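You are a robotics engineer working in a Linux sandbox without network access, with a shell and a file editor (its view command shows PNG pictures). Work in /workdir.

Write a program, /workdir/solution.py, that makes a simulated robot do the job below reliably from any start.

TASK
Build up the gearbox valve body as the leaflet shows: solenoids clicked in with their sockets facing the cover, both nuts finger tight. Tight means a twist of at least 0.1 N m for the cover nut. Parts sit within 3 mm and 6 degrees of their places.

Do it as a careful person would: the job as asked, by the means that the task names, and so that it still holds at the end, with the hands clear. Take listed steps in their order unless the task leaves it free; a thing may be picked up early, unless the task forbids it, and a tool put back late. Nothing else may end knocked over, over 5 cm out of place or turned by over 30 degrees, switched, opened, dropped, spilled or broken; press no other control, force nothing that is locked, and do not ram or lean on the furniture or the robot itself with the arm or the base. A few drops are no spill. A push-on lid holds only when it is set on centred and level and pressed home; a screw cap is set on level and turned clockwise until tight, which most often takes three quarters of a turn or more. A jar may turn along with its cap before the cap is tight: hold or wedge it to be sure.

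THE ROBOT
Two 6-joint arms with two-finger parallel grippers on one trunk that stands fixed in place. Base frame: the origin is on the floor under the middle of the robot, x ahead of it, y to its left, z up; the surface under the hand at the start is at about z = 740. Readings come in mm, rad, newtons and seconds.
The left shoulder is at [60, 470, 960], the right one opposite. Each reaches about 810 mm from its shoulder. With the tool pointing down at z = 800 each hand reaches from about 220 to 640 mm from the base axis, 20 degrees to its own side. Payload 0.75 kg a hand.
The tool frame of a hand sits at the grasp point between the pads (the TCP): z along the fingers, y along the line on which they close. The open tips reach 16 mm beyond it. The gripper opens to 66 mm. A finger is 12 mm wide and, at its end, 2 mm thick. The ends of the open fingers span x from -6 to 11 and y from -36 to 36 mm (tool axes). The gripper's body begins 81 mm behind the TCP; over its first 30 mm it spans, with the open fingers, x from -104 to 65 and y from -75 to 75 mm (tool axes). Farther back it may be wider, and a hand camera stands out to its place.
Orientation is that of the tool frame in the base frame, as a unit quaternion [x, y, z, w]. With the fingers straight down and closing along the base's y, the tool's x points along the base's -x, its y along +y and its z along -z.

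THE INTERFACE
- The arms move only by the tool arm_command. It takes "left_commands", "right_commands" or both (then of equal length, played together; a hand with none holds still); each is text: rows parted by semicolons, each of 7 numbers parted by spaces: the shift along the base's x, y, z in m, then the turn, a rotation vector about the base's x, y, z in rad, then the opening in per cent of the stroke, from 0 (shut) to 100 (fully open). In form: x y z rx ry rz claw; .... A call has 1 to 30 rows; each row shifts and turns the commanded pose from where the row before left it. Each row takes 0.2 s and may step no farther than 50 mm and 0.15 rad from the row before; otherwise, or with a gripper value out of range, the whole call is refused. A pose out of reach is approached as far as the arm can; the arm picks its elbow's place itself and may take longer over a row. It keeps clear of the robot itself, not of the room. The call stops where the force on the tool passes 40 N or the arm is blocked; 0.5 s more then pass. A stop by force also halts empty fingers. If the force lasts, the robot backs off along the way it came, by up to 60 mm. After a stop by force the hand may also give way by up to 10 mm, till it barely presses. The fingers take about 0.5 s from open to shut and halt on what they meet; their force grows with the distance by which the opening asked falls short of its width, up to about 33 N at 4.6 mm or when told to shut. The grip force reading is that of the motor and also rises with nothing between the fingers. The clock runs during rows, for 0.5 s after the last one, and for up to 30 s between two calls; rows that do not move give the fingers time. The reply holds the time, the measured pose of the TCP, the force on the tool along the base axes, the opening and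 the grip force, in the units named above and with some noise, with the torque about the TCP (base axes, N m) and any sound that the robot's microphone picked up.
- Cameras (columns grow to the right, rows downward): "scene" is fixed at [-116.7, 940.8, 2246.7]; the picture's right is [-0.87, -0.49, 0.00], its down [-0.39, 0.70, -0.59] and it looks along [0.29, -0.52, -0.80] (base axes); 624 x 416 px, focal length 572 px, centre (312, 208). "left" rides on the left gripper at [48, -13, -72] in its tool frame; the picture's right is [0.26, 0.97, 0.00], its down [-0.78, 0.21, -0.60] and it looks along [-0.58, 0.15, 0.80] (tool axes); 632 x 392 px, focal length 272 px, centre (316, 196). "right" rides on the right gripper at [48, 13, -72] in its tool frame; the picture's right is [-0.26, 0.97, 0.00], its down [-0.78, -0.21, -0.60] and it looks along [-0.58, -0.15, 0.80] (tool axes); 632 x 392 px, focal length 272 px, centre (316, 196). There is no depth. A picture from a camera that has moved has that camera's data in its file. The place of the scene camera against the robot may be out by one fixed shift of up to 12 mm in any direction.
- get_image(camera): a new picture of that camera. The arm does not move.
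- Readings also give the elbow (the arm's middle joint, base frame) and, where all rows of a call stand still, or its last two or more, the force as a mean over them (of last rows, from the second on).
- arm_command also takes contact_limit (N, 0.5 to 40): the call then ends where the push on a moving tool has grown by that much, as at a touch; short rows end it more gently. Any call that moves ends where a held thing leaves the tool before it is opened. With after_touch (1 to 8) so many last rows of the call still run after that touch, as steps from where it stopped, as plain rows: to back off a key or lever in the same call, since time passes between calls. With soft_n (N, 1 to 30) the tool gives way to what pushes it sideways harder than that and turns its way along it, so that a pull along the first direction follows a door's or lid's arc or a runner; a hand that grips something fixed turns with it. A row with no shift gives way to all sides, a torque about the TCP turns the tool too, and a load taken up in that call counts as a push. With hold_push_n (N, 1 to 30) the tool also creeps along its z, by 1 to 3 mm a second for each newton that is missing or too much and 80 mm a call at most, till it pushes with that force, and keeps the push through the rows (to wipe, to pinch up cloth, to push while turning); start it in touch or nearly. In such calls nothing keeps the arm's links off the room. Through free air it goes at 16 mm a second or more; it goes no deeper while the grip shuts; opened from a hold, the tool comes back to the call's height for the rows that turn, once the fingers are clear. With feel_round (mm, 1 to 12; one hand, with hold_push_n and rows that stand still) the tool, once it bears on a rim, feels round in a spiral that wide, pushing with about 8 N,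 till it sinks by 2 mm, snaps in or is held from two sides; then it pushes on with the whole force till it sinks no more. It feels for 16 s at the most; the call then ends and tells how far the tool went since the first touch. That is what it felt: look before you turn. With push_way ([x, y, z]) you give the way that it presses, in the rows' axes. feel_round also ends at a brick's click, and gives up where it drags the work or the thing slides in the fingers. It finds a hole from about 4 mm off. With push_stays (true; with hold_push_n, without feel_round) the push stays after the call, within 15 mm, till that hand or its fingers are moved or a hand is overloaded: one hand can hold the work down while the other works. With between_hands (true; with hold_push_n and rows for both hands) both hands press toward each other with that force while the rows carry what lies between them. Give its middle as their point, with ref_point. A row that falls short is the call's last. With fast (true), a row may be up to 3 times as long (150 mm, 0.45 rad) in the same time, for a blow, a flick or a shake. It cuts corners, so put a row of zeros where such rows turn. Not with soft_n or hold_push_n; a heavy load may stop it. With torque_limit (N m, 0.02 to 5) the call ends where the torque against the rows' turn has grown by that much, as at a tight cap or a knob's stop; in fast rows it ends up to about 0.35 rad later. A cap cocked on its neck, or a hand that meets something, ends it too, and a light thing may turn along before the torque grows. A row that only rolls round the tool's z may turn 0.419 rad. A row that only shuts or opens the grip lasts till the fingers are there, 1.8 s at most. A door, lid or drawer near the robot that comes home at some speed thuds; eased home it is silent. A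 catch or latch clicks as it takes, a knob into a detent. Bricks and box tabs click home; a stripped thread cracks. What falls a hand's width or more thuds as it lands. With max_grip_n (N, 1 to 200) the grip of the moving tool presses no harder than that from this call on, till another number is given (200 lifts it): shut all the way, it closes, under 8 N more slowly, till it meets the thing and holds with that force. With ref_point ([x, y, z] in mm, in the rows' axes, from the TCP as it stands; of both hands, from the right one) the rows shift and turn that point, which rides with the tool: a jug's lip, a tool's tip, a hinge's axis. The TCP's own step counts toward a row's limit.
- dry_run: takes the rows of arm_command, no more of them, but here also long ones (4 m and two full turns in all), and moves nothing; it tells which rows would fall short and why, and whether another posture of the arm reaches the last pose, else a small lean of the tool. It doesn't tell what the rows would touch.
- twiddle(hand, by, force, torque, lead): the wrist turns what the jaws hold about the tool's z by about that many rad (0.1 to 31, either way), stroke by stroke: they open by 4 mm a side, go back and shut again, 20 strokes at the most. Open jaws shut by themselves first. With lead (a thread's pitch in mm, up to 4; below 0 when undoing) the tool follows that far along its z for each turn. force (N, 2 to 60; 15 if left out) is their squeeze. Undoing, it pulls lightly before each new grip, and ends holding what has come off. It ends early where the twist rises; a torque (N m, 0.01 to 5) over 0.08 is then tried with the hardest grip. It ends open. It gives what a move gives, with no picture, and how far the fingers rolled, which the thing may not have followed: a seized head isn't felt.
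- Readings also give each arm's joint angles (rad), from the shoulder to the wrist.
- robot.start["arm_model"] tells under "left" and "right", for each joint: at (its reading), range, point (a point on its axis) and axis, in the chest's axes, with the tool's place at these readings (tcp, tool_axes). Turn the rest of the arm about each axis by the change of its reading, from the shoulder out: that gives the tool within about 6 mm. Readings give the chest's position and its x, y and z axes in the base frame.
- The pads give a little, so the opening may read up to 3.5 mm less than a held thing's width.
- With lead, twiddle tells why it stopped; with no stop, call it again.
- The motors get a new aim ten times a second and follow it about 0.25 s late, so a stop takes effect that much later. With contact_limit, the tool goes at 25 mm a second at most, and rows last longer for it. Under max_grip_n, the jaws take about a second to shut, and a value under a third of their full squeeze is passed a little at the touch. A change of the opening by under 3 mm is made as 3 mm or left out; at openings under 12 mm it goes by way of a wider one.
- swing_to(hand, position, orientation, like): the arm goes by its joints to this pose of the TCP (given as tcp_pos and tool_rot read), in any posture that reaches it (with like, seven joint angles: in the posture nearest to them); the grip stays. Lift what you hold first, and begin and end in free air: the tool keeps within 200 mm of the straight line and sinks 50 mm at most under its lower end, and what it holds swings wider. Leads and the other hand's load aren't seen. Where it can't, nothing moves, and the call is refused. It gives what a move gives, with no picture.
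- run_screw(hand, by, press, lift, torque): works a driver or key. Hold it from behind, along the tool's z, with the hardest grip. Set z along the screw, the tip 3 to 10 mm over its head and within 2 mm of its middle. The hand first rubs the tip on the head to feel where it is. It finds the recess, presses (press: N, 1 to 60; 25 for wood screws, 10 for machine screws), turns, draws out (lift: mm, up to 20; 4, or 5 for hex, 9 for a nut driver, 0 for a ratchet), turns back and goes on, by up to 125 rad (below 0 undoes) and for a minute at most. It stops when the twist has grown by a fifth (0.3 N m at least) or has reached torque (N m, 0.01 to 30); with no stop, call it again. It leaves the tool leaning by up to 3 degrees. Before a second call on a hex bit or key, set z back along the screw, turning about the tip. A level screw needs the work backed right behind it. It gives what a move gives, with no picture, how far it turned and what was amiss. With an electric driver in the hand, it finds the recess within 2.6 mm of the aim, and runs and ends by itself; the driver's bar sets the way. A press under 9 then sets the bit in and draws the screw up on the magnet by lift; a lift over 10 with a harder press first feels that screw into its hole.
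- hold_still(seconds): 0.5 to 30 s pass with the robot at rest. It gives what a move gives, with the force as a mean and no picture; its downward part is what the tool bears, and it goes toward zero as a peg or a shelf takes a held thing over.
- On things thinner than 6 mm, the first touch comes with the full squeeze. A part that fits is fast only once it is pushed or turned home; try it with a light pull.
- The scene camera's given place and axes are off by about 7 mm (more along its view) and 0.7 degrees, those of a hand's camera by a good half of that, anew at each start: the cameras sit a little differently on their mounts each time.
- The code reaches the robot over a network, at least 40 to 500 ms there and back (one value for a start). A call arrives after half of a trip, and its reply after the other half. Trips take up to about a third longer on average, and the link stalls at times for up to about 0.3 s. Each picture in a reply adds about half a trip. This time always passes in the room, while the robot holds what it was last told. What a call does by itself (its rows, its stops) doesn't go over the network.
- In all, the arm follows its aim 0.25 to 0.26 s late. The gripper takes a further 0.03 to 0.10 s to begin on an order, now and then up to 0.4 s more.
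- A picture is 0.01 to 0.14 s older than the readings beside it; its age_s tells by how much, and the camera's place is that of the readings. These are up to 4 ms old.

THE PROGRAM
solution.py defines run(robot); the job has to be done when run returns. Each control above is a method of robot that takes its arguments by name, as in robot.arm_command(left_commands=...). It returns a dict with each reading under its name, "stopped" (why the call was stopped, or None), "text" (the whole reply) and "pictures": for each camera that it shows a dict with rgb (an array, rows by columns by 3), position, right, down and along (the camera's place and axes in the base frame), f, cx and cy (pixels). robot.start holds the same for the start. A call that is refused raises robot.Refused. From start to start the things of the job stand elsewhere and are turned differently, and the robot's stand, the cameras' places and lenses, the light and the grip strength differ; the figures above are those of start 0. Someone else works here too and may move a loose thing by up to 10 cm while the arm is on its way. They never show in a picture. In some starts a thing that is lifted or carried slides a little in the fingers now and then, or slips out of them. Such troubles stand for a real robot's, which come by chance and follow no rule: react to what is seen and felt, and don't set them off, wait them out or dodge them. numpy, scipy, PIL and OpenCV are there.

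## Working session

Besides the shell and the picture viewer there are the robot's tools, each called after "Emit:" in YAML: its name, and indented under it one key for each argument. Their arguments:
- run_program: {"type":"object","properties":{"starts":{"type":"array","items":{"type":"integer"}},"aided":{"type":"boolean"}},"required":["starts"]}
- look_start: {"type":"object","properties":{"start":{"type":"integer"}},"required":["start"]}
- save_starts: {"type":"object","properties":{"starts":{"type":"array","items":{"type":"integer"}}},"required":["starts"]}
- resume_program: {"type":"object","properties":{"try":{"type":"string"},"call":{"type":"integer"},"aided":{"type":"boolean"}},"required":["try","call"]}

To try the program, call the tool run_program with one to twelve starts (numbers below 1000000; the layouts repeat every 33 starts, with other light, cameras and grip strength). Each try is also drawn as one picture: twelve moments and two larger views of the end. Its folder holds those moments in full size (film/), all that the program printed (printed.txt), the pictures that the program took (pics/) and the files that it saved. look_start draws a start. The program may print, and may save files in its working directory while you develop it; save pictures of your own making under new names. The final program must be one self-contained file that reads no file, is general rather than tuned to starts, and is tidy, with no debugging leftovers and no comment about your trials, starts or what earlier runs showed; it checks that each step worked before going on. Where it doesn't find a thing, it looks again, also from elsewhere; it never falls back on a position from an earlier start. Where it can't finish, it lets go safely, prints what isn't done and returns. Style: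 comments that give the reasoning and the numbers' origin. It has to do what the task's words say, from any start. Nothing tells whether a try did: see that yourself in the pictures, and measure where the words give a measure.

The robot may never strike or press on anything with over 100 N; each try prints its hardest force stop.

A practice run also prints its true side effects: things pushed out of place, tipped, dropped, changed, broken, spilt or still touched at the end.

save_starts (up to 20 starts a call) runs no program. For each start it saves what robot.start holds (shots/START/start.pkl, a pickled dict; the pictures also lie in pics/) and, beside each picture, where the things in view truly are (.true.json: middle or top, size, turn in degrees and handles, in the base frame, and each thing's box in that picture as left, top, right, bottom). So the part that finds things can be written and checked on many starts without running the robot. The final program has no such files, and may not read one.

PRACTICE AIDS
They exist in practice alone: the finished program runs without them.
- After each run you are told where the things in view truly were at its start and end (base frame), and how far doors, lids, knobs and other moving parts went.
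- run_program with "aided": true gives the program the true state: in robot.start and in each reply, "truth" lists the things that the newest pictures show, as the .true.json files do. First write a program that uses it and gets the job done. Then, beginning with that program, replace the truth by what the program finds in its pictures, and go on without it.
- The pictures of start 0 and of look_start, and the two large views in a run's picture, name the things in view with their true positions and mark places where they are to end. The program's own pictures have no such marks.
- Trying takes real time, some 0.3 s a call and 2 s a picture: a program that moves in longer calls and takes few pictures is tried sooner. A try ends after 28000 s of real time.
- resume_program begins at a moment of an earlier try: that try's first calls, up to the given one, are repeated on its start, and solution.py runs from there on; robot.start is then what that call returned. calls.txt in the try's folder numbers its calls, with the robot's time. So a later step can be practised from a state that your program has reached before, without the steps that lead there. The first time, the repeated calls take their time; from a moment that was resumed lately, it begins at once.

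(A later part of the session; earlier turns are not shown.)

```bash
cd /workdir; cat src/f_job.py
```

```text
# ---------------------------------------------------------------- the job

ROLL = 150 * DEG  # the wrist rolls this far to either side, clockwise from above towards the plus


def slack(T, hand, point, shift, turn):
    """The covariance of a part at T that may shift and turn by so much along the hand's axes, about a point."""
    A = np.kron(np.eye(2), hand[:3, :3])
    A[:3, 3:] = np.cross(hand[:3, :3].T, T[:3, 3] - apply(hand, point)).T
    return A @ spread(*shift, *turn) @ A.T


class Job:
    """The work of both arms. Only one moves at a time, while the other waits at its side."""

    def __init__(self, robot):
        self.robot, self.bench = robot, Bench()
        self.arms = [Arm(robot, "left"), Arm(robot, "right")]
        self.arms[0].partner, self.arms[1].partner = self.arms[::-1]

    # -- getting about

    def park(self, arm):
        if not arm.parked:
            self.travel(arm, arm.rest)
            arm.parked = True

    def travel(self, arm, T):
        """Straight up until the hand and its load are over everything, across, and straight down to T."""
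        if not arm.partner.parked and T is not arm.rest:
            self.park(arm.partner)
        arm.parked, arm.trim, arm.shift = False, np.clip(arm.trim, -0.005, 0.005), np.zeros(3)
        points = np.vstack([HAND_POINTS, finger_points(arm.width)])
        if arm.part:
            points = np.vstack([points, apply(arm.hold, arm.part.kind.points)])

        def lacking(A):
            return max(0.0, CLEAR - apply(A, points)[:, 2].min())

        # The cover is heavy and goes slowly; a slower pace still is kept for a second attempt.
        for pace in (10 if arm.part and arm.part.kind is COVER else 22, 5):
            arm.sync()
            start = arm.tool()
            ends = [at(z=lacking(A)) @ A for A in (start, T)]
            sag = at(z=max(lacking(arm.tool(q)) for q in arm.arc(*ends, 30)))
            up, over = (sag @ A for A in ends)
            went = arm.follow(arm.line(start, up, pace) + arm.arc(up, over, pace + 10) + arm.line(over, T, 18))
            if "blocked" not in (arm.reply["stopped"] or ""):  # a loaded shoulder that falls behind counts as blocked
                break
        self.guard(arm, went)

    def guard(self, arm, went):
        """Checks a move that should have met nothing."""
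        if not went:
            arm.move(at(z=30) @ arm.tool(), 8)
            raise Trouble("the hand was stopped on its way")

    # -- looking round

    def calibrate(self, arm):
        """Looks at the body with each wrist joint at several angles, which tells how far the readings are off."""
        s = -arm.side
        arm.swing(arm.facing((0, 30 * s, 0), pointing(arm.outward((0, 0))), 300, 130))
        arm.parked, views = False, []
        for y, roll, tilt, lean, distance in ((30, 0, 0, 0, 300), (40, 60, 0, 0, 210), (50, 0, 0, 22, 200),
                                              (60, 0, -20, 0, 220), (40, -60, 0, 0, 210), (50, 0, 0, -22, 200),
                                              (0, 0, 25, 0, 190), (70, 20, 0, 0, 160)):
            if views:
                azimuth = arm.outward((0, y * s))
                attitude = pointing(azimuth, tilt * DEG, lean * DEG) @ rz(roll * DEG * s)
                points = [(-way * np.cos(azimuth), y * s - way * np.sin(azimuth), 0) for way in range(0, 200, 20)]
                poses = [arm.facing(point, attitude, distance) for point in points]
                arm.follow(arm.arc(arm.tool(), next(filter(arm.reaches, poses), poses[-1]), 40))
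            views.append(arm.look())
            fit = fit_body(views[-1], np.eye(4), spread(20, 20, 20, 0.1, 0.1, 0.1), (16, 12, 8, 5, 3, 2))
            if fit.share < 0.6 or not arm.sights:
                fit = search_body(views[-1])
            if fit.hits > 100:  # about a quarter of the outline
                arm.learn(views[-1], fit)
            if len(views) >= 5 and arm.sights and not arm.fingers:
                arm.learn_fingers(views)
        note(arm.name, len(arm.sights), arm.errors * ([1e3] * 6 + [1] * 3 + [1e3] * 3 + [1] * 3 + [1e3]))
        if len(arm.sights) < 4:
            raise Trouble("the valve body was not seen")
        arm.learn_tint(views)

    def view(self, arm, point, tilt, distance=290):
        """A picture with the point in the part of it that the open fingers leave free, or None if out of reach."""
        arm.opening = STROKE
        for more in range(0, 41, 5):
            T = arm.facing(point, pointing(0, tilt + more * DEG) @ rz(-15 * DEG * arm.side), distance, 75)
            if arm.reaches(T):
                with contextlib.suppress(Trouble):
                    self.travel(arm, T)
                return arm.look()
        return None

    @staticmethod
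    def sweep(arm):
        """Rows of places that cover what an arm reaches of the bench, each with the hand's tilt for looking at them."""
        middle = 300 if arm.name == "left" else -235
        return [(arm, [apply(arm.base(), (x, middle + y, 755)) for x in range(285, 740, 90)], tilt * DEG)
                for y, tilt in ((0, 18), (110, 10), (-110, 10), (0, 30), (220, 18), (-220, 18))]

    def search(self, stock, rows, strays):
        """Looks along the rows until the stock (counts by kind and paint) is found, and returns the new parts.

        Strays need not be in their holders; they may stand or lie anywhere on the bench.
        """
        bench, known, seen = self.bench, list(self.bench.loose), []
        for arm, places, tilt in rows:
            for view in filter(None, (self.view(arm, place, tilt) for place in places)):
                for kind, paint in stock:
                    for shape, top, floor, clearance in bench.rests(kind, strays):
                        for fit in shape.find(view, paint, top, floor, clearance):
                            self.record(seen, Part(shape, paint, fit.T, floor), fit.quality, view)
            bench.loose, missing = list(known), stock.copy()
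            for part in sorted(seen, key=lambda part: -part.score):
                key = part.kind.upright, part.paint
                free = bench.clearance(apply(part.T, [(0, 0, -min(10, part.kind.height / 2))]))[0] > 3
                # Parts that share a holder, which is 170 mm long at most, stand close together.
                surer = [other.T[:2, 3] for other in seen if other.floor == part.floor and other.score >= part.score]
                apart = not strays and part.floor > TABLE and np.linalg.norm(part.T[:2, 3] - np.median(surer, 0)) > 150
                # One good sighting will do for a stored part; a stray has so many ways to lie that it needs more.
                if part.score > 0.3 + 0.25 * strays and missing[key] and free and not apart:
                    missing[key] -= 1
                    part.stray = strays
                    bench.loose.append(part)
            note('search', arm.name, [(p.kind.name[:3], p.paint[:3], (p.kind.upright, *p.kind.upright.fallen).index(p.kind), round(float(p.score), 2), *(map(round, (*p.T[:2, 3], p.floor, heading(p.T) / DEG)) if strays else ()), p in bench.loose) for p in sorted(seen, key=lambda p: -p.score)[:5 if strays else 20] if p.score > .2], sum(missing.values()))
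            if not +missing:
                break
        return bench.loose[len(known):]

    def record(self, seen, new, quality, view):
        """Adds a sighting. Lookalikes, as on the leaflet, are at another height and so shift from view to view."""
        if quality < 0.42:  # clutter can match that much of an outline by chance
            return
        part = next(filter(new.matches, seen), new)
        if part is new:
            seen.append(new)
        if part.view is not view:
            part.score += (quality - 0.3) / 3 ** sum(map(new.matches, self.bench.doubted))
        # The pose is taken from the clearest and nearest sighting.
        merit = quality ** 3 / np.linalg.norm(view.T[:3, 3] - new.T[:3, 3])
        if merit > part.merit:
            part.merit, part.T = merit, new.T
        part.view = view

    def seek(self, arm, part):
        """Looks for a part anew: round its last place first, then all over the bench."""
        self.bench.loose.remove(part)
        x, y = part.T[:2, 3]
        near = [(arm, [(x + dx, y + dy, TABLE + 15) for dx in (-120, -50, 20, 90)], tilt * DEG)
                for dy, tilt in ((0, 10), (90, 20), (-90, 20))]
        stock = collections.Counter([(part.kind.upright, part.paint)])
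        self.search(stock, near + self.sweep(arm) + self.sweep(arm.partner), True)

    def check_body(self, arm, view):
        """Refines the calibration for the arm's present posture, if enough of the body shows."""
        hidden = functools.partial(self.bench.hides, view)
        fit = fit_body(view, np.eye(4), spread(1.5, 1.5, 1.5, 0.006, 0.006, 0.006), (5, 3, 2), hidden)
        if fit.share < 0.5:  # a hard twist or a new posture may have put the readings some millimetres off
            wide = fit_body(view, np.eye(4), spread(4, 4, 3, 0.015, 0.015, 0.015), (12, 8, 5, 3, 2), hidden)
            fit = wide if wide.share > 0.85 and wide.hits > 90 else fit
        note('    body', fit.hits, fit.share, gap(np.eye(4), fit.T) * [1, 1, 1, 57, 57, 57])
        if fit.hits > 50 and fit.share > 0.6:
            arm.learn(view, fit)

    # -- handling

    def approach(self, carry):
        """Takes a close look at the part from over its place. Returns False where it proves to be the other way up."""
        arm, part, kind = carry.arm, carry.part, carry.part.kind
        arm.opening = carry.width + 2 * kind.room
        self.travel(arm, part.T @ at(z=kind.depth + 22) @ carry.first @ inv(carry.hold))
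        view = arm.look()
        # From afar, a part on its head looks much like an upright one.
        shapes = [kind] + [shape for shape in (kind.upright, *kind.upright.fallen)
                           if part.stray and shape is not kind and shape.height == kind.height]
        best, turn = (0.42, None, None), 0.2 if kind is NUT or part.stray else 0.05
        for doubt, shape in itertools.product((3, 6, 10), shapes):
            fit = shape.track(view, part.T, spread(doubt, doubt, 1.5, 0.004, 0.004, turn), part.floor)
            sure = shape.sureness(view, part.paint, fit) * (fit.hits >= 20)
            sure -= 0.08 * (shape is not kind) + 0.01 * (doubt - 3)  # what was expected wins a close call
            note('  pick', view.id, fit.hits, fit.share, sure, gap(part.T, fit.T) * [1, 1, 1, 57, 57, 57])
            if sure > best[0]:
                best = sure, shape, fit.T
            if best[0] > 0.7 and shape is shapes[-1]:
                break
        if not best[1]:
            self.bench.doubted.append(copy.copy(part))
            raise Trouble("it is no longer where it was")
        _, part.kind, T = best
        part.T = T if part.leans() else at(*T[:3, 3]) @ rz(heading(T if kind.period else part.T))
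        return part.kind is kind

    def pick(self, carry):
        """Grips the part, checks its width, and draws it out of any hole."""
        arm, part, kind = carry.arm, carry.part, carry.part.kind
        T, over = (part.T @ at(z=high) @ carry.first @ inv(carry.hold) for high in (0, kind.depth + 4))
        tips = (kind.pad, 0, 12)
        self.guard(arm, arm.move(over, 10))
        arm.settle(over, tips, 1.5, 3.0)
        self.guard(arm, arm.move(T, 6))
        for _ in range(3):
            arm.settle(T, tips, 1.0, 1.0)
            note('    at', gap(T, arm.tool()) * [1, 1, 1, 57, 57, 57])
            width = arm.grip(0, 15 if carry.dragged else 200)  # a hard grip would tip the cover to the leaning pads
            note('    width', width, gap(T, arm.tool()) * [1, 1, 1, 57, 57, 57])
            # The pads give by up to 3.5 mm; a leaning grip is wider. The hand may creep up as they close.
            least = 0.95 * min(carry.width, kind.upright.width, kind.upright.height) - 4
            most = carry.width * (1.22 if carry.dragged else 1.12)
            if least < width < most and gap(T, arm.tool())[2] < 2:
                break
            arm.grip(carry.width + 2 * kind.room)
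        else:
            if width < 2:
                self.bench.doubted.append(copy.copy(part))
            arm.move(at(z=40) @ arm.tool(), 10)
            raise Trouble(f"the fingers closed at {width:.0f} mm")
        # The pads centre the part and square it up, except for a solenoid's turn about its own axis.
        off, axis = gap(carry.hold, inv(arm.tool()) @ part.T @ carry.first), carry.hold[:3, 2]
        turn = [0, off[4], 0] + axis * (axis @ off[3:]) * (kind is SOLENOID)
        arm.part, arm.hold, arm.gripped = part, nudge(carry.hold, np.r_[off[0], 0, off[2], turn]), width
        if part.floor > TABLE and not part.leans() and abs(part.T[2, 3] - kind.upright.stored) < 4:
            self.bench.holes.append(Seat(kind, None, part.T, part.floor))
        if carry.dragged:
            return
        lift = part.floor + kind.height - part.T[2, 3] + 5
        if part.floor > TABLE and not arm.slide(arm.tool(), 0, lift, part.T[:3, 3], 25):
            self.let_go(arm, part.T, part.floor)
            raise Trouble("it sticks")
        self.guard(arm, arm.move(at(z=10) @ arm.tool(), 6))

    def check_hold(self, arm, view):
        """Looks whether the part has slid in the fingers."""
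        kind, T, pads = arm.part.kind, view.tool @ arm.hold, (arm.part.kind.pad, 0, 11)
        rolls = 0.03 * (kind is PIPE)  # its bar can roll between the pads
        still = kind.track(view, T, slack(T, view.tool, pads, (0.6, 0.4, 0.6), (0.004 + rolls / 2, 0.012, 0.015)))
        slid = kind.track(view, T, slack(T, view.tool, pads, (3, 0.4, 4), (0.004 + 3 * rolls, 0.08, 0.03)))
        note('    hold', view.id, still.hits, still.share, gap(arm.hold, inv(view.tool) @ still.T) * [1, 1, 1, 57, 57, 57], slid.hits, slid.share, gap(arm.hold, inv(view.tool) @ slid.T) * [1, 1, 1, 57, 57, 57])
        LOG.append(('hold', view.id, kind.name, T, still.T, slid.T))
        if slid.share > max(0.6, still.share + 0.12):
            arm.hold = inv(view.tool) @ slid.T
        elif still.share > 0.55:
            arm.hold = inv(view.tool) @ still.T

    def let_go(self, arm, T, floor):
        """Leaves the part at T. The fingers open by 4 mm a side only, so as not to meet its neighbours."""
        part, arm.part = arm.part, None
        part.T, part.floor = T, floor
        arm.relax()
        arm.grip(min(STROKE, arm.width + 8))
        self.guard(arm, arm.move(at(z=part.kind.depth + 20) @ arm.tool(), 8))

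    def set_down(self, carry):
        """Stands the part on the bench."""
        arm, seat = carry.arm, carry.seat
        self.travel(arm, at(z=10) @ seat.T @ carry.last @ inv(arm.hold))
        self.check_hold(arm, arm.look())
        T = seat.T @ carry.last @ inv(arm.hold)
        arm.settle(at(z=8) @ T, tolerance=2.0, height=3.0)
        arm.follow(arm.line(at(z=8) @ T, at(z=-3) @ T, 3))
        note('    set down', gap(T, arm.tool()) * [1, 1, 1, 57, 57, 57])
< truncated lines 267-333 >
... carry.part.kind, carry.part.T = kind, seat.T

    @staticmethod
    def push(arm, T, seat, most):
        """Presses down in steps of about 6 N, up to most or until the part snaps in."""
        arm.way = np.sign(arm.joints(at(z=-10) @ T)[0] - arm.joints(T)[0] + 1e-4 * arm.way)
        for step in np.linspace(0, most, int(most / 7) + 2)[1:]:
            if arm.snapped or not arm.press(T, seat.T[:3, 3], step):
                break
            note('    press', step, gap(T, arm.tool()) * [1, 1, 1, 57, 57, 57], force(arm), arm.width)

    def inspect(self, arm, place, dropped=False):
        """The pose of the part that should be at a place (a seat or a part), or None. A dropped one may be well off."""
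        view, kind, T = arm.look(), place.kind, place.T
        turn = 0.3 if kind is NUT else 0.06
        self.check_body(arm, view)
        doubts = [(0, spread(0.6, 0.6, 4, 0.02, 0.02, turn))]
        if dropped:
            # Part of the way into its hole, or standing on the rim.
            doubts += [(high, spread(aside, aside, 8, 0.05, 0.05, 4 * turn))
                       for high, aside in ((8, 0.8), (place.floor + kind.height - T[2, 3], 4))]
        fits = [kind.track(view, at(z=high) @ T, cov, place.floor) for high, cov in doubts]
        sure = [kind.sureness(view, place.paint, fit) for fit in fits]
        fit = fits[np.argmax(sure)]
        note('    misfit', view.id, fit.hits, fit.share, np.array(sure), gap(T, fit.T) * [1, 1, 1, 57, 57, 57], np.sqrt(fit.cov[2, 2]))
        return at(*fit.T[:3, 3]) @ rz(heading(fit.T if kind.period else T)) if max(sure) > 0.4 + 0.1 * dropped else None

    def find_leaning(self, arm, part, seat):
        """The pose of the part if it has toppled with its foot in the seat's hole, else None."""
        kind, mouth = seat.kind, at(*seat.T[:2, 3], seat.mouth)
        # Only a tall part topples like that.
        view = kind.height > 1.5 * kind.width and self.view(arm, apply(mouth, (0, 0, kind.height / 2)), 0, 200)
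        best = (0.65, None)
        for azimuth, tilt in itertools.product(AROUND, (12 * DEG, 24 * DEG)) if view else ():
            # With 2 mm of play, a foot that is 8 mm deep jams at about 25 degrees.
            T = mouth @ rz(azimuth) @ ry(tilt) @ rz(heading(seat.T) - azimuth) @ at(z=kind.height - 8)
            fit = kind.track(view, T, slack(T, mouth, (0, 0, 0), (0.8, 0.8, 3), (0.08, 0.08, 0.2)), seat.floor)
            sure = kind.sureness(view, part.paint, fit) * (fit.hits >= 20)
            neighbour = self.bench.clearance(apply(fit.T, [(0, 0, -10)]), part)[0] < 3
            doubted = any(map(Part(kind, part.paint, fit.T, seat.floor).matches, self.bench.doubted))
            if sure > best[0] and not neighbour and not doubted:
                best = sure, fit.T
        note('    leaning', view and view.id, best[0], best[1] is not None and gap(seat.T, best[1]) * [1, 1, 1, 57, 57, 57])
        return best[1]

    def tamp(self, arm, part, seat, high, push):
        """Pushes the part down with the fingertips. Returns how much too high they find it then."""
        kind, options = part.kind, []
        for tilt in TILTS:
            tips = (4.5 + min(4.9, tilt / DEG), 0, 16.3)
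            options += [(tilt, seat.T @ pointing(azimuth, tilt) @ inv(at(*tips)))
                        for azimuth in (np.arange(-30, 31, 10) * DEG if kind is PIPE else np.arange(-90, 91, 15) * DEG)]
        cost = self.bench.strain(arm, [T for _, T in options], kind.span, part)
        cost += [(tilt / (20 * DEG)) ** 2 for tilt, _ in options]
        T = options[cost.argmin()][1]
        note('  tamp', high, push, cost.min(), options[cost.argmin()][0] / DEG)
        arm.opening = kind.span
        self.travel(arm, at(z=high + 6) @ T)
        arm.settle(at(z=high + 5) @ T, (4.5, 0, 16), 1.0, 2.5)
        arm.follow(arm.line(at(z=high + 5) @ T, T, 3))
        self.push(arm, T, seat, push)
        felt = gap(T, arm.tool())[2]
        arm.relax()
        self.guard(arm, arm.move(at(z=15) @ arm.tool(), 8))
        arm.opening = kind.width + 2 * kind.room
        self.guard(arm, arm.move(at(z=15) @ arm.tool(), 8))
        return felt

    def finish(self, carry):
        """Checks that the part is home, and pushes it down until it is. For a solenoid only the click tells."""
        arm, part, seat, kind = carry.arm, carry.part, carry.seat, carry.part.kind
        felt = np.inf
        for tries_left in (2, 1, 0):
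            if kind is SOLENOID and arm.snapped:
                return
            T = self.inspect(arm, seat)
            if T is None:
                raise Trouble("it is not to be seen in its place")
            high = gap(seat.T, T)[2]
            # Sight and touch each tell the height to about 1 mm, and 3 mm are allowed.
            if kind is not SOLENOID and (high < 1.2 or abs(felt) < 1.8):
                return
            if tries_left:  # push fits take up to 25 N, and the robot stops at 40
                felt = self.tamp(arm, part, seat, max(high, 0), {SOLENOID: 33, SPRING: 4}.get(kind, 25))
        raise Trouble("it does not go home")

    def start_nut(self, carry):
        """Turns the nut onto its stud until a light pull no longer lifts it."""
        arm, seat = carry.arm, carry.seat
        say = lambda t, T: note('    ' + t, gap(T, arm.tool())[:3], arm.q[5], force(arm), arm.reply[arm.name + '_moment'], arm.width)
        for touch in self.tries(carry):
            middle = arm.q[5]
            arm.follow(arm.line(at(z=4) @ touch, at(z=-4) @ touch, 4))
            say('on', touch)
            if gap(touch, arm.tool())[2] > 1.8:  # it stands on the stud's end
                continue
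            # About the nut's own axis, which may lie a little beside that of the wrist.
            turned = [touch @ arm.hold @ rz(-a) @ inv(arm.hold) for a in np.linspace(0, ROLL - arm.side * middle, 20)]
            arm.follow([arm.joints(at(z=-4) @ T)[0] for T in turned])
            say('forth', turned[-1])
            arm.follow(arm.line(turned[-1], at(z=12) @ turned[-1], 4))
            say('pull', turned[-1])
            if gap(turned[-1], arm.tool())[2] < 9 and arm.reply[arm.name + "_wrist_force"][2] < -8:
                break
            arm.roll(middle)
        arm.relax()
        arm.part, carry.part.T, carry.part.floor = None, at(*seat.T[:2, 3], seat.mouth + NUT.height - 0.5), seat.floor

    def tighten(self, carry):
        """Runs the nut down, five flats and so 1.04 mm of its M8 thread at a stroke."""
        arm, part, seat = carry.arm, carry.part, carry.seat
        say = lambda t, T: note('    ' + t, gap(T, arm.tool())[:3], arm.q[5], force(arm), arm.reply[arm.name + '_moment'], arm.width)
        twist = None
        for _ in range(16):
            T = arm.tipped(at(*seat.T[:2, 3], part.T[2, 3]) @ carry.last @ inv(carry.hold), seat.T[:3, 3])
            here, T = (T @ rz(roll - arm.side * arm.joints(T)[0][5]) for roll in (arm.side * arm.q[5], -ROLL))
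            arm.grip(28)
            arm.move(at(z=7) @ here, 7)
            arm.sync()
            arm.roll(-ROLL * arm.side)
            arm.follow(arm.line(at(z=7) @ T, T, 4))
            say('open', T)
            arm.settle(T, (0, 0, 11), 1.3, 1.8)
            arm.grip(0)
            say('shut', T)
            if gap(T, arm.tool())[2] > 3.5:  # the pads would ride off its top
                continue
            twist = self.stroke(arm)
            if twist:
                break
            part.T = at(*seat.T[:2, 3], max(part.T[2, 3] - 1.04, seat.T[2, 3] + 0.5))
        arm.grip(28)
        arm.move(at(z=35) @ arm.tool(), 8)
        arm.roll(0.0)
        T = self.inspect(arm, seat)
        if not twist or T is None or gap(seat.T, T)[2] > 2.5:
            raise Trouble("it has not come down tight")
        print(f"A nut is tight at {twist:.2f} N m.")

    @staticmethod
    def stroke(arm):
        """Turns the nut as far as the wrist rolls. Returns the twist if it has come tight on the way, else None."""
        free = arm.width
        while arm.side * arm.q[5] < ROLL - 0.1:
            # The limit is half as much again as the 0.1 N m asked for.
            if arm.roll(ROLL * arm.side, 0.18, torque_limit=0.15) or "torque" not in (arm.reply["stopped"] or ""):
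                break
            # A stop takes the twist off again, so it is put back and measured; the wrist's friction makes up
            # 0.04 N m of the reading at most. Towards 0.3 N m the nut's corners prise the pads apart by a millimetre.
            arm.roll(arm.q[5] + 0.22 * arm.side, 0.06)
            note('    tight?', arm.q[5], arm.reply[arm.name + '_moment'], arm.width, free)
            twist = arm.reply[arm.name + "_moment"][2]
            if twist + 0.1 * np.clip(arm.width - free, 0, 0.6) > 0.19:
                return twist
        return None

    # -- the steps of the job

    def place(self, carry, home):
        """Lets go of the part at the carry's seat; home tells whether it is to stay there."""
        if carry.dragged:
            self.drag(carry)
        elif carry.seat.flat:
            self.set_down(carry)
        elif carry.part.kind is NUT:
            self.start_nut(carry)
        else:
            self.insert(carry, home)

    def recover(self, carry):
        """After a mishap, puts back what is still in the hand, or else finds out where the part has got to."""
        arm, part, seat = carry.arm, carry.part, carry.seat
        start = part.stand()
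        self.bench.shunned.append(part.T @ carry.first @ inv(carry.hold))
        if arm.part:
            self.bench.shunned.append(seat.T @ carry.last @ inv(carry.hold))
            with contextlib.suppress(Trouble):
                return self.place(carry._replace(seat=start, last=carry.first), False)
            self.let_down(arm)
        for place, turn in ((seat, carry.last), (start, carry.first)):
            if not place.flat:  # it may have stayed in a hole at either end, and may stand out of it
                arm.opening = min(STROKE, carry.width + 24)
                with contextlib.suppress(Trouble):
                    self.travel(arm, at(z=part.kind.depth + 40) @ place.T @ turn @ inv(carry.hold))
                T = self.inspect(arm, place, True)
                if T is None:
                    T = self.find_leaning(arm, part, place)
                if T is not None:
                    part.kind, part.T, part.floor = place.kind, T, place.floor
                    return None
        return self.seek(arm, part)

    def let_down(self, arm):
        """Lowers what the hand holds until it touches something, and lets go."""
        if arm.part:
            lowest = apply(arm.tool() @ arm.hold, arm.part.kind.points)[:, 2].min()
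            arm.move(at(z=TABLE - lowest) @ arm.tool(), 5, contact_limit=12)
            arm.part = None
            arm.grip(min(STROKE, arm.width + 12))

    def choose(self, seat):
        """The next carry for the seat. A part that is on its way comes first and a fallen one last."""
        bench, sort = self.bench, (seat.kind, seat.paint)
        for _ in range(3):
            parts = [part for part in bench.loose if (part.kind.upright, part.paint) == sort]
            standing = [part for part in parts if part.kind is seat.kind]
            begun = [part for part in standing if part.stops or part.leans() or seat.holds(part)]
            for some in filter(None, (begun, standing)):
                carry = plan(bench, self.arms, some, seat)
                if carry.cost < HOPELESS_COST:
                    return carry
            carry = cheapest(carry for part in parts if part not in standing
                             for carry in turnovers(bench, self.arms, part, seat))
            if carry and carry.cost < HOPELESS_COST:
                return carry
            # What is out of reach may have been a false sighting.
            bench.doubted += parts
            bench.loose = [part for part in bench.loose if part not in parts]
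            arm = next(arm for arm in self.arms if arm.name == seat.kind.side)
            stock = collections.Counter({sort: max(1, len(parts))})
            self.search(stock, self.sweep(arm) + self.sweep(arm.partner), True)
        raise Trouble("none was found within reach")

    def fit(self, seat):
        """Takes a part of the right sort to the seat, by way of stopovers where needed, and makes it fast there."""
        resume = False
        for _ in range(16):
            if not resume:
                carry = self.choose(seat)
            arm, part = carry.arm, carry.part
            note(seat.kind.name, seat.paint, arm.name, 'stop' if carry.seat is not seat else '', carry.seat.T[:2, 3], carry.grip, carry.cost, heading(carry.first) / DEG, heading(carry.last) / DEG, 'call', self.robot.n, 'resume' * bool(resume), 'turnover' * (part.kind is not seat.kind))
            try:
                if not resume:
                    if not self.approach(carry):
                        continue
                    self.pick(carry)
                    arm.snapped, standing = False, part.kind is seat.kind
                    self.place(carry, carry.seat is seat)
                    part.stops += standing
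                if carry.seat is seat:
                    (self.tighten if seat.kind is NUT else self.finish)(carry)
                    self.bench.loose.remove(part)
                    self.bench.fitted.append(part)
                    return
                if part.kind is not seat.kind:
                    self.seek(arm, part)
            except (Trouble, self.robot.Refused) as trouble:
                note('ASTRAY', trouble)
                self.recover(carry)
                # A part that is in its seat is finished from there; if that fails too, it is taken out again.
                resume = part in self.bench.loose and seat.holds(part) and (seat.kind is NUT or not resume)
        raise Trouble("too many tries have failed")

    def prepare(self):
        """Calibrates each arm and finds the parts on its side."""
        for arm in self.arms[::-1]:
            arm.swing(arm.rest)
            arm.parked = True
        for arm in self.arms:
            arm.errors[12:] = self.arms[0].errors[12:]  # the second arm begins with where the first has found the body
            self.calibrate(arm)
            stock = collections.Counter((seat.kind, seat.paint) for seat in LEAFLET if seat.kind.side == arm.name)
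            held = [part for part in self.search(stock, self.sweep(arm), False) if part.floor > TABLE]
            if held:
                self.bench.add_holder(held)
            self.park(arm)

    def leave(self):
        """Puts down what is still held, takes the hands off the work and brings them back to where they began."""
        arms = sorted(self.arms, key=lambda arm: arm.parked)
        for step, arm in itertools.product((self.let_down, self.park, Arm.go_home), arms):
            with contextlib.suppress(Trouble, self.robot.Refused):
                step(arm)
```

```bash
cd /workdir; cat src/e_plan.py; cat src/xs.py src/x7.py src/z_dev.py; cat tmp/sum.sh
```

```text
# ---------------------------------------------------------------- what stands where, and how to reach it

class Part:
    """A part and where it is; floor is the height of what it stands in or on."""

    def __init__(self, kind, paint, T, floor):
        self.kind, self.paint, self.T, self.floor = kind, paint, T, floor
        self.score, self.merit, self.view = 0.0, 0.0, None  # of all sightings together; of the best one; the last one
        self.stops, self.stray = 0, False  # how often it has been set down on the way; whether it may have fallen

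    def leans(self):
        """Whether it has toppled with its foot still in a hole, where it jams at 6 to 45 degrees."""
        return self.floor > TABLE and 0.7 < self.T[2, 2] < 0.995

    def stand(self):
        """The seat that it stands in or on."""
        T = self.T
        if self.leans():
            length = (T[2, 3] - self.floor) / T[2, 2]
            T = at(*apply(T, (0, 0, -length))) @ at(z=length) @ rz(heading(T))
        return Seat(self.kind, self.paint, T, self.floor)

    def matches(self, other):
        """Whether two sightings are of the same thing."""
        d = gap(self.T, other.T)
        return ((self.kind, self.paint, self.floor) == (other.kind, other.paint, other.floor)
                and np.linalg.norm(d[:2]) < 9 and (self.kind.period < 2 * np.pi or abs(d[5]) < 0.6))


class Seat:
    """A place for a part. Its foot enters there at the height of mouth, and it shows from floor up."""

    def __init__(self, kind, paint, T, mouth=0.0, floor=None):
        self.kind, self.paint, self.T, self.mouth = kind, paint, T, mouth
        self.floor = mouth if floor is None else floor
        self.flat = mouth == TABLE or T[2, 3] - kind.height > mouth - 3  # there is no hole

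    def holds(self, part):
        return part.floor == self.floor and np.linalg.norm(gap(self.T, part.T)[:2]) < 4


# The leaflet's steps in their order, with the colours as it shows them from the robot's left to its right. The
# solenoids go in from the far end, so that a vacant hole is at hand to pass them from one arm to the other.
# The heights are those of the parts' tops when they are home, as measured with the hand cameras.
SOLENOID_PAINTS, SPRING_PAINTS = ("blue", "yellow", "yellow", "green", "blue", "orange"), ("red", "white", "purple")
LEAFLET = ([Seat(SOLENOID, paint, at(*hole, 44)) for hole, paint in zip(SOLENOID_HOLES, SOLENOID_PAINTS)][::-1]
           + [Seat(SCREEN, "black", at(*hole, 16)) for hole in SCREEN_HOLES]
           + [Seat(PIPE, "brass", at(*np.mean(PIPE_HOLES, 0), 28.6))]
           + [Seat(PISTON, "grey", at(*bore, 8)) for bore in BORES]
           + [Seat(SPRING, paint, at(*bore, 20.5), 8) for bore, paint in zip(BORES, SPRING_PAINTS)]
           + [Seat(COVER, "grey", at(*BORES[1], 28), STUD_TOP, 0)]
           + [Seat(NUT, "brass", at(*stud, 41), STUD_TOP, 28) for stud in STUDS])

# The body as an obstacle: the block, its foot plate, the lugs of that, and the studs.
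BODY = [post(2.7, 0, 8, TABLE, 0, (64, 127)), post(2.7, 0, 4, TABLE, -25, (78, 143)),
        post(2.7, 0, 4, TABLE, -38, (12, 162)), *(post(*stud, 4, 0, STUD_TOP) for stud in STUDS)]
HOPELESS_COST = 80.0  # at this cost the fingers all but touch something, or the arm is at its limits
STOPOVER_COST = 4.0  # a second grip and release weigh as much as four slightly awkward things (see Bench.strain)
CLEAR = 60.0  # a height that is over all things on the bench; the solenoids' tops are at 44


def finger_points(opening):
    """Points on the surface of both fingers (tool frame)."""
    z = np.r_[np.arange(16.3, -18, -4.2), -25, -33, -48, -60]
    low, high, thick = finger_section(z)
    return np.vstack([np.c_[low + u * (high - low), side * (opening / 2 + v * thick), z]
                      for u, v in ((0, 0), (1, 0), (0.1, 0.8), (0.5, 1), (0.9, 0.8)) for side in (-1, 1)])


# The fingers' rail, the camera, the housing and the wrist, as seen from the fingers (tool frame).
HAND_POINTS = spots(*itertools.product((-24, 0, 24), np.linspace(-76, 76, 9), (-74, -100)),
                    *itertools.product((44, 66), (-24, -8, 8, 24), (-70, -92)),
                    *itertools.product(np.linspace(-106, -40, 4), (-28, 0, 28), [-95]),
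                    *itertools.product((-35, 35), (-35, 35), (-150, -200)))
STAND = (200, 880)  # the robot keeps its hands out of what lies behind this x and below this z (probed with dry_run)


class Bench:
    """The things on the bench, as far as they are known."""

    def __init__(self):
        self.loose, self.fitted, self.holders, self.holes = [], [], [], []  # holes are those vacated in the holders
        self.shunned, self.doubted = [], []  # hand poses that led to a mishap; sightings that did not hold

    def add_holder(self, parts):
        """The holder that these parts stand in is a block that reaches 14 or 20 mm beyond their feet."""
        points, floor = np.vstack([apply(part.T, part.kind.points) for part in parts]), parts[0].floor
        middle, sides, turn = cv2.minAreaRect(points[points[:, 2] < floor - 5, :2].astype(np.float32))
        half = np.array(sides) / 2 + (20 if parts[0].kind is SOLENOID else 14)
        self.holders.append((at(*middle, floor) @ rz(turn * DEG), [post(0, 0, 3, TABLE - floor, 0, half - 3)]))

    def clearance(self, points, skip=None, body=BODY):
        """How far the points keep from everything but skip."""
        flat = points.reshape(-1, 3)
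        gaps = distances(flat, body)
        parts = [(part.T, part.kind.solids) for part in self.loose + self.fitted if part is not skip]
        for T, solids in parts + self.holders:
            near = np.flatnonzero((flat[:, 2] < T[2, 3] + 40) & (abs(flat[:, :2] - T[:2, 3]).max(1) < 130))
            gaps[near] = np.minimum(gaps[near], distances(apply(inv(T), flat[near]), solids))
        return gaps.reshape(points.shape[:-1])

    def vacant(self, seat, skip):
        return self.clearance(apply(seat.T, [(0, 0, -5)]), skip)[0] > 12

    def rests(self, kind, stray):
        """The ways that a part may rest, as the arguments for Kind.find: where it is stored, or else anywhere."""
        floors = {TABLE, 0.0, *(T[2, 3] for T, _ in self.holders),
                  *(COVER.height for part in self.fitted if part.kind is COVER)}
        yield kind, kind.stored, kind.floor, None
        for shape, floor in itertools.product((kind, *kind.fallen) if stray else (), floors):
            if (shape, floor + shape.height) != (kind, kind.stored):
                yield shape, floor + shape.height, floor, self.clearance if floor > TABLE else None

    def hides(self, view, places):
        """Which places on the body the fingers or a part hide."""
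        rays = places[:, None] + (view.T[:3, 3] - places)[:, None] / view.T[2, 3] * np.arange(2, 48, 4.0)[:, None]
        return behind_fingers(view, places) | (self.clearance(rays, body=BODY[3:]).min(1) < 1.5)

    def strain(self, arm, poses, opening, skip=None):
        """A cost for having the hand at each of the poses: about 1 for each thing that is slightly awkward."""
        q, reach = (np.array(column) for column in zip(*map(arm.joints, poses)))
        # Towards a straight elbow or wrist the arm follows less exactly, and the shoulder needs room to correct.
        excess = np.c_[(reach - 560) / 15, (0.7 - q[:, 4]) / 0.2, (q[:, 1] - 1.14) / 0.03]
        cost = (np.maximum(excess, 0) ** 2).sum(1) + (q[:, 5] / 2) ** 2
        cost[(q < JOINT_LOW).any(1) | (q > JOINT_HIGH).any(1)] = np.inf
        cost[(reach > LONGEST_REACH - 1) | (q[:, 4] + arm.errors[4] < JOINT_LOW[4])] = np.inf
        for T in self.shunned:  # anything within about 7 degrees and 12 mm counts as the same pose
            cost += 6 * (abs(np.array(poses) - T)[:, :3] < [0.12, 0.12, 0.12, 12]).all((1, 2))
        live = np.flatnonzero(np.isfinite(cost))
        if len(live):
            fingers, hand = (np.array([apply(poses[i], points) for i in live])
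                             for points in (finger_points(opening), HAND_POINTS))
            # The tips have to come close to what the part stands on, so their last 8 mm are not counted.
            fingers[..., 2] = np.maximum(fingers[..., 2], fingers[..., 2].min(1, keepdims=True) + 8)
            fingers = self.clearance(fingers, skip).min(1)
            stand = (apply(inv(arm.base()), hand)[..., ::2] - STAND).max(-1)
            hand = np.min([self.clearance(hand, skip), hand[..., 2] - TABLE, stand], (0, 2))
            # The fingers should keep 5 mm clear and the rest of the hand, whose shape is known less well, 15 mm.
            cost[live] += (np.maximum(5 - fingers, 0) / 1.5) ** 2 + (np.maximum(15 - hand, 0) / 4) ** 2
            cost[live[(fingers < -2) | (hand < 2)]] = np.inf
        return cost

    def grips(self, arm, part, T, room):
        """For each way to grip the part, the least cost of having it at T, and the turn of the part that gives it."""
        kind = part.kind
        hands = [inv(kind.hold(*grip)) for grip in kind.grips]
        poses = [T @ rz(turn) @ hand for hand in hands for turn in kind.turns()]
        if kind is NUT and T[2, 3] > 0:
            poses = [arm.tipped(A, T[:3, 3]) for A in poses]
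        cost = self.strain(arm, poses, kind.width + 2 * room, part).reshape(len(hands), -1)
        if kind is NUT and T is part.T:
            cost += np.tile([0, 1.5, np.inf, 1.5], 6)  # pads that meet two corners do not turn it
        return cost.min(1), kind.turns()[cost.argmin(1)]


# An arm takes a part to a seat in one grip. hold is the part's pose in the tool frame and width that between the
# pads; first and last are turns that make no difference to the part, at the start and at the seat.
Carry = collections.namedtuple("Carry", "cost arm part seat hold width first last dragged grip")


def best_carry(arm, part, start, seat, taking, leaving):
    """The best carry from the pose start to the seat, given the costs of the grips at both ends."""
    kind = part.kind
    azimuth, tilt, lean, shift = kind.grips.T
    # An upright, square and central grip holds best; each divisor is how much of the opposite is slightly awkward.
    cost = taking[0] + leaving[0] + (tilt / (20 * DEG)) ** 2 + (lean / (13 * DEG)) ** 4
    cost += (shift / (50 if kind is COVER else kind.size / 3)) ** 2
    dragged = kind is COVER and seat.flat
    if kind is SOLENOID:
        cost += (azimuth / (18 * DEG)) ** 4
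    if kind is COVER and not dragged:
        # It weighs about 5 N, all that the shoulder can raise at 600 mm, and hangs level only in a square grip.
        cost += (max(0, np.linalg.norm(start[:2, 3] - apply(arm.base(), arm.shoulder)[:2]) - 570) / 8) ** 2
        cost[(lean != 0) | (shift != 0)] = np.inf
    if not seat.flat:
        cost[(shift != 0) | (tilt > 0) & (kind is NUT)] = np.inf
    best = cost.argmin()
    first, last = rz(taking[1][best]), rz((taking if dragged else leaving)[1][best])
    return Carry(cost[best], arm, part, seat, kind.hold(*kind.grips[best]), kind.width, first, last, dragged, kind.grips[best] / [DEG, DEG, DEG, 1])


def stopovers(bench, arms, part):
    """Free places where a part can be stood to change arms or grip.

    These are vacant holes for a solenoid, places that the cover can be dragged to, and else a row in front of the body.
    """
    kind = part.kind
    if kind is SOLENOID:
        return [Seat(kind, part.paint, seat.T) for seat in LEAFLET
                if seat.kind is kind and seat.paint != part.paint and bench.vacant(seat, part)]
    foot = np.vstack([circle(x, y + side * half, 3 - kind.height, across + radius, 12)[:, :3]
                      for x, y, across, half, radius, _, _ in kind.solids for side in np.linspace(-0.8, 0.8, 7)])
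    if kind is not COVER:
        seats = [Seat(kind, part.paint, at(-165, y, TABLE + kind.height), TABLE) for y in range(-120, 121, 40)]
        return [seat for seat in seats if bench.clearance(apply(seat.T, foot), part).min() > 20]
    seats = []
    for azimuth in arms[0].outward(part.T[:3, 3]) + np.arange(-50, 31, 20) * DEG:
        for way in range(25, 201, 25):
            place = at(*(part.T[:2, 3] - way * rz(azimuth)[:2, 0]), TABLE + kind.height)
            seat = Seat(kind, part.paint, place @ rz(heading(part.T)), TABLE)
            if bench.clearance(apply(seat.T, foot), part).min() < 10:
                break
            seats.append(seat)
    return seats


def plan(bench, arms, parts, seat):
    """The next carry of one of the parts: straight to the seat, or to a stopover where that is much easier.

    Its cost is that of the whole way.
    """
    @functools.lru_cache(None)
    def grips(arm, part, place):
        return bench.grips(arm, part, place.T, part.kind.room if place is part or part.kind is COVER else 3)

    def best(part, start, goal):
        return cheapest(best_carry(arm, part, start.T, goal, grips(arm, part, start), grips(arm, part, goal))
                        for arm in arms)

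    options = [best(part, part, seat) for part in parts]
    if cheapest(options).cost > STOPOVER_COST:
        part = min(parts, key=lambda part: min(grips(arm, part, part)[0].min() for arm in arms))
        for stop in stopovers(bench, arms, part):
            first = best(part, part, stop)
            way = np.linalg.norm(gap(part.T, stop.T)[:2]) * first.dragged
            # Each further stopover costs four times as much, so that a part is not passed to and fro.
            cost = first.cost + best(part, stop, seat).cost + way / 50 + STOPOVER_COST * 4 ** part.stops
            options.append(first._replace(cost=cost))
    return cheapest(options)


def cheapest(carries):
    return min(carries, key=lambda carry: carry.cost, default=None)


SWINGS = np.r_[-TILTS[8:0:-1], TILTS]  # tilts for turning a part over; beyond -40 degrees the housing meets the bench


def hands(bench, arm, part, point, floor, azimuths, width):
    """Poses for holding a fallen part at a point, with each of the azimuths and SWINGS, and their costs."""
    poses = [at(*point) @ pointing(azimuth, tilt) @ at(-part.kind.pad, 0, -11.4)
             for azimuth in azimuths for tilt in SWINGS]
    tips = [(-0.4, 0, 16.3), (9.4, 0, 16.3)]
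    poses = np.array([at(z=max(0, floor + 2 - apply(T, tips)[:, 2].min())) @ T for T in poses])
    tilting = np.tile((SWINGS / (45 * DEG)) ** 4, len(azimuths))
    return poses, bench.strain(arm, poses, width + 2 * part.kind.room, part) + tilting


def pluggings(bench, arm, part, goal, take, cost, width):
    """Carries that put a lying solenoid or pipe, which could not stand on the bench, straight into a hole."""
    kind, hold = part.kind.upright, inv(take) @ part.T
    seats = [Seat(kind, part.paint, hole.T @ rz(turn), hole.mouth)
             for hole in bench.holes if hole.kind is kind and bench.vacant(hole, part)
             for turn in (AROUND if kind is SOLENOID else [0])] + [goal] * (kind is PIPE)
    for last in (rz(turn) @ inv(part.kind.inner) for turn in kind.turns() if seats):
        puts = np.array([seat.T @ last @ inv(hold) for seat in seats])
        costs = cost + bench.strain(arm, puts, width + 8, part) + (np.arccos(-puts[:, 2, 2]) / (45 * DEG)) ** 4
        # A solenoid whose socket faces the robot is the easiest to take next.
        costs += [(heading(seat.T) / 2) ** 2 if kind is SOLENOID else STOPOVER_COST * (seat is not goal)
                  for seat in seats]
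        yield Carry(costs.min(), arm, part, seats[costs.argmin()], hold, width, np.eye(4), last, False, np.array([np.arcsin(take[2, 0]), np.arcsin(puts[costs.argmin(), 2, 0]), heading(seats[costs.argmin()].T)]) / -DEG)


def turnovers(bench, arms, part, goal):
    """Carries that set a fallen part upright, or lay it at a stopover so that this can be done next.

    The hand tips one way to take it and the other way to put it down, and the part topples the rest of the way.
    """
    shape, kind = part.kind, part.kind.upright
    foot = -(part.T @ shape.inner)[:3, 2]
    tipping = np.arctan2(2 * kind.radius, kind.height)  # tilted farther than this, it falls on its side

    def toppling(angle, limit):
        return np.where(angle < 0.75 * limit, (angle / (0.45 * limit)) ** 4, np.inf)

    for arm, (x, y, azimuths, width, firm) in itertools.product(arms, shape.grasps):
        point = apply(part.T, (x, y, -shape.height / 2))
        takes, taking = hands(bench, arm, part, point, part.floor, heading(part.T) + azimuths, width)
        footwards = takes[:, :3, 2] @ foot
        if not kind.stands and firm:
            for take in np.flatnonzero(np.isfinite(taking) & (footwards > 0.49)):
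                yield from pluggings(bench, arm, part, goal, takes[take], taking[take], width)
        elif not kind.stands:
            taking[footwards > 0.2] = np.inf  # the fingers would lean on its thicker end
        for seat in stopovers(bench, arms, part) if np.isfinite(taking).any() else ():
            point = (*seat.T[:2, 3], TABLE + min(kind.radius, kind.height / 2))
            puts, leaving = hands(bench, arm, part, point, TABLE, AROUND, width)
            feet = np.einsum("pij,tj->tpi", puts[:, :3, :3], foot @ takes[:, :3, :3])
            slant = np.arccos(np.clip(-feet[..., 2], -1, 1))
            # A part that is laid down is best taken next with the fingers tipped 35 degrees towards its foot.
            headwards = np.rint(np.arctan2(-feet[..., 1], -feet[..., 0]) / AROUND[1]).astype(int)
            later = leaving.reshape(len(AROUND), -1)[headwards, 1]
            later = np.minimum(later, 20) + STOPOVER_COST * (3 if firm else 6)
            if firm and kind.stands:
                ending = np.minimum(toppling(slant, tipping),
                                    toppling(abs(slant - np.pi / 2), np.pi / 2 - tipping) + later)
            else:
                ending = np.where(abs(takes[:, None, 2, 0] - puts[:, 2, 0]) < 0.01, later, np.inf)
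            cost = taking[:, None] + leaving + ending
            take, put = np.unravel_index(cost.argmin(), cost.shape)
            hold, tilted = inv(takes[take]) @ part.T, slant[take, put]
            height = kind.height / 2 * abs(np.cos(tilted)) + kind.radius * np.sin(tilted)
            seat.T = at(*seat.T[:2, 3], TABLE + height) @ pose((puts[put] @ hold)[:3, :3], 0) @ at(z=shape.height / 2)
            yield Carry(cost[take, put], arm, part, seat, hold, width, np.eye(4), np.eye(4), False,
                        np.array([SWINGS[take % len(SWINGS)], AROUND[put // len(SWINGS)], SWINGS[put % len(SWINGS)], tilted, x * DEG, firm * DEG]) / DEG)
def tumble(job, part, rng):
    bench = job.bench; kind = part.kind; arm = job.arms[kind.side == 'right']
    cost, turns = bench.grips(arm, part, part.T, kind.room)
    carry = best_carry(arm, part, part.T, Seat(kind, part.paint, at(), TABLE), (cost, turns), (0 * turns, turns))
    if not carry.cost < 15: return
    try:
        job.approach(carry); job.pick(carry)
        for _ in range(3000):
            p = part.T[:3, 3] + rng.uniform(-110, 110, 3) if rng.random() < 0.8 else np.array([rng.uniform(-170, -100), rng.uniform(-130, 100), 0])
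            T = at(p[0], p[1], TABLE + kind.height + rng.uniform(15, 50)) @ rz(rng.uniform(-1, 1)) @ pointing(0, carry.grip[1] * DEG + rng.uniform(-0.6, 0.6), rng.uniform(-.4, .4))
            if p[0] < -170 or bench.clearance(apply(T @ arm.hold, kind.points), part).min() < 8: continue
            if bench.strain(arm, [T], kind.width + 20, part)[0] < 3: break
        else: note('no drop'); return
        job.travel(arm, T)
        arm.part = None; arm.grip(kind.width + 20); note('dropped', kind.name, p)
        part.T = at(p[0], p[1], TABLE); arm.move(at(z=30) @ arm.tool())
    except Trouble as t: note('ASTRAY', t)
    job.seek(arm, part)

def run(robot):
    job = Job(robot); bench = job.bench
    job.prepare()
    LOG.append(('bench', [(p.kind.name, p.paint, p.T, p.floor) for p in job.bench.loose], job.bench.holders, [a.errors.copy() for a in job.arms]))
    rng = np.random.default_rng(int(abs(robot.start['left_tcp_pos'][0]) * 10))
    for seat in SEATS:
        parts = [p for p in bench.loose if (p.kind, p.paint) == (seat.kind, seat.paint)]
        try:
            if seat.kind in DROP:
                others = parts[1:]
                tumble(job, parts[0], rng)
                hide = [p for p in others if p in bench.loose]
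                for p in hide: p.paint = 'hidden'
                try: job.fit(seat)
                finally:
                    for p in hide: p.paint = seat.paint
            else: job.fit(seat)
            print(seat.kind.name, seat.paint, 'ok')
        except Trouble as t: print(seat.kind.name, seat.paint, t); note('FAILED', t)
    for arm in job.arms: job.park(arm)
SEATS = [LEAFLET[0], LEAFLET[2], LEAFLET[8]]; DROP = (SOLENOID, PIPE)


def run(robot):
    """Fits the parts in the leaflet's order, each checked before the next, and ends with the hands clear."""
    job, done = Job(robot), 0
    try:
        job.prepare()
        LOG.append(('bench', [(p.kind.name, p.paint, p.T, p.floor) for p in job.bench.loose], job.bench.holders, [a.errors.copy() for a in job.arms]))
        for seat in LEAFLET:
            job.fit(seat)
            done += 1
        print("The valve body is built up.")
    except (Trouble, robot.Refused) as trouble:
        # Going on would break the leaflet's order, and the cover would shut a missing part out.
        note(_tb.format_exc())
        missing = ", ".join(f"{seat.paint} {seat.kind.name}" for seat in LEAFLET[done:])
        print(f"Stopped: {trouble}. Not fitted: {missing}.")
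    finally:
        job.leave()


# ---- development harness
import pickle as _pickle, traceback as _tb, time as _time
np.set_printoptions(suppress=True, linewidth=220, precision=2)
LOG = []
_TXT = []
def note(*a):
    _TXT.append(' '.join(str(np.round(x, 2)) if isinstance(x, (float, np.ndarray, np.floating)) else str(x) for x in a))
def force(a): return np.array(a.reply[a.name + '_wrist_force'])
class _Rec:
    def __init__(s, robot): s._r = robot; s.start = robot.start; s.Refused = robot.Refused; s.n = 0; s.t = 0
    def __getattr__(s, k):
        f = getattr(s._r, k)
        def call(**kw):
            r = f(**kw); s.n += 1; s.t = r.get('t', s.t)
            x = [l for l in r['text'].split('\n') if not l.startswith(('t:', 'left_', 'right_', 'chest', 'left joints', 'right joints', 'taken', 'stops so far', 'truth'))]
            if x or r.get('stopped'): note('  #%d t=%.1f' % (s.n, s.t), k, r.get('stopped'), x)
            LOG.append(('call', s.n, k, kw, {a: b for a, b in r.items() if a not in ('pictures',)}))
            return r
        return call
_look = Arm.look
def _look2(self):
    v = _look(self); v.id = self.robot.n
    LOG.append(('view', v.id, self.name, cv2.imencode('.png', np.clip(v.rgb + .5, 0, 255).astype(np.uint8))[1], v.T.copy(), v.f, self.tool(), self.width, self.q.copy(), self.errors.copy()))
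    return v
Arm.look = _look2
_run = run
def run(robot):
    t0 = _time.process_time()
    try: _run(_Rec(robot))
    except BaseException: note(_tb.format_exc()); print(_tb.format_exc()[-90:])
    finally:
        note('cpu', _time.process_time() - t0)
        _pickle.dump(LOG, open('log.pkl', 'wb')); open('notes.txt', 'w').write('\n'.join(_TXT) + '\n')
#!/bin/bash
for d in /workdir/runs/$1_*; do echo "== ${d##*/} snaps $(grep -c snap $d/notes.txt) tamps $(grep -c '  tamp' $d/notes.txt) tight $(grep 'tight?' $d/notes.txt | sed 's/.*, \([-0-9.]*\)\].*/\1/' | tr '\n' ' ')"; awk '/^[a-z]+ [a-z]+ (left|right)/{w=$1" "$2" "$3" "$4} /ASTRAY/{print "   ",w,$0}' $d/notes.txt | cut -c1-100; done
```

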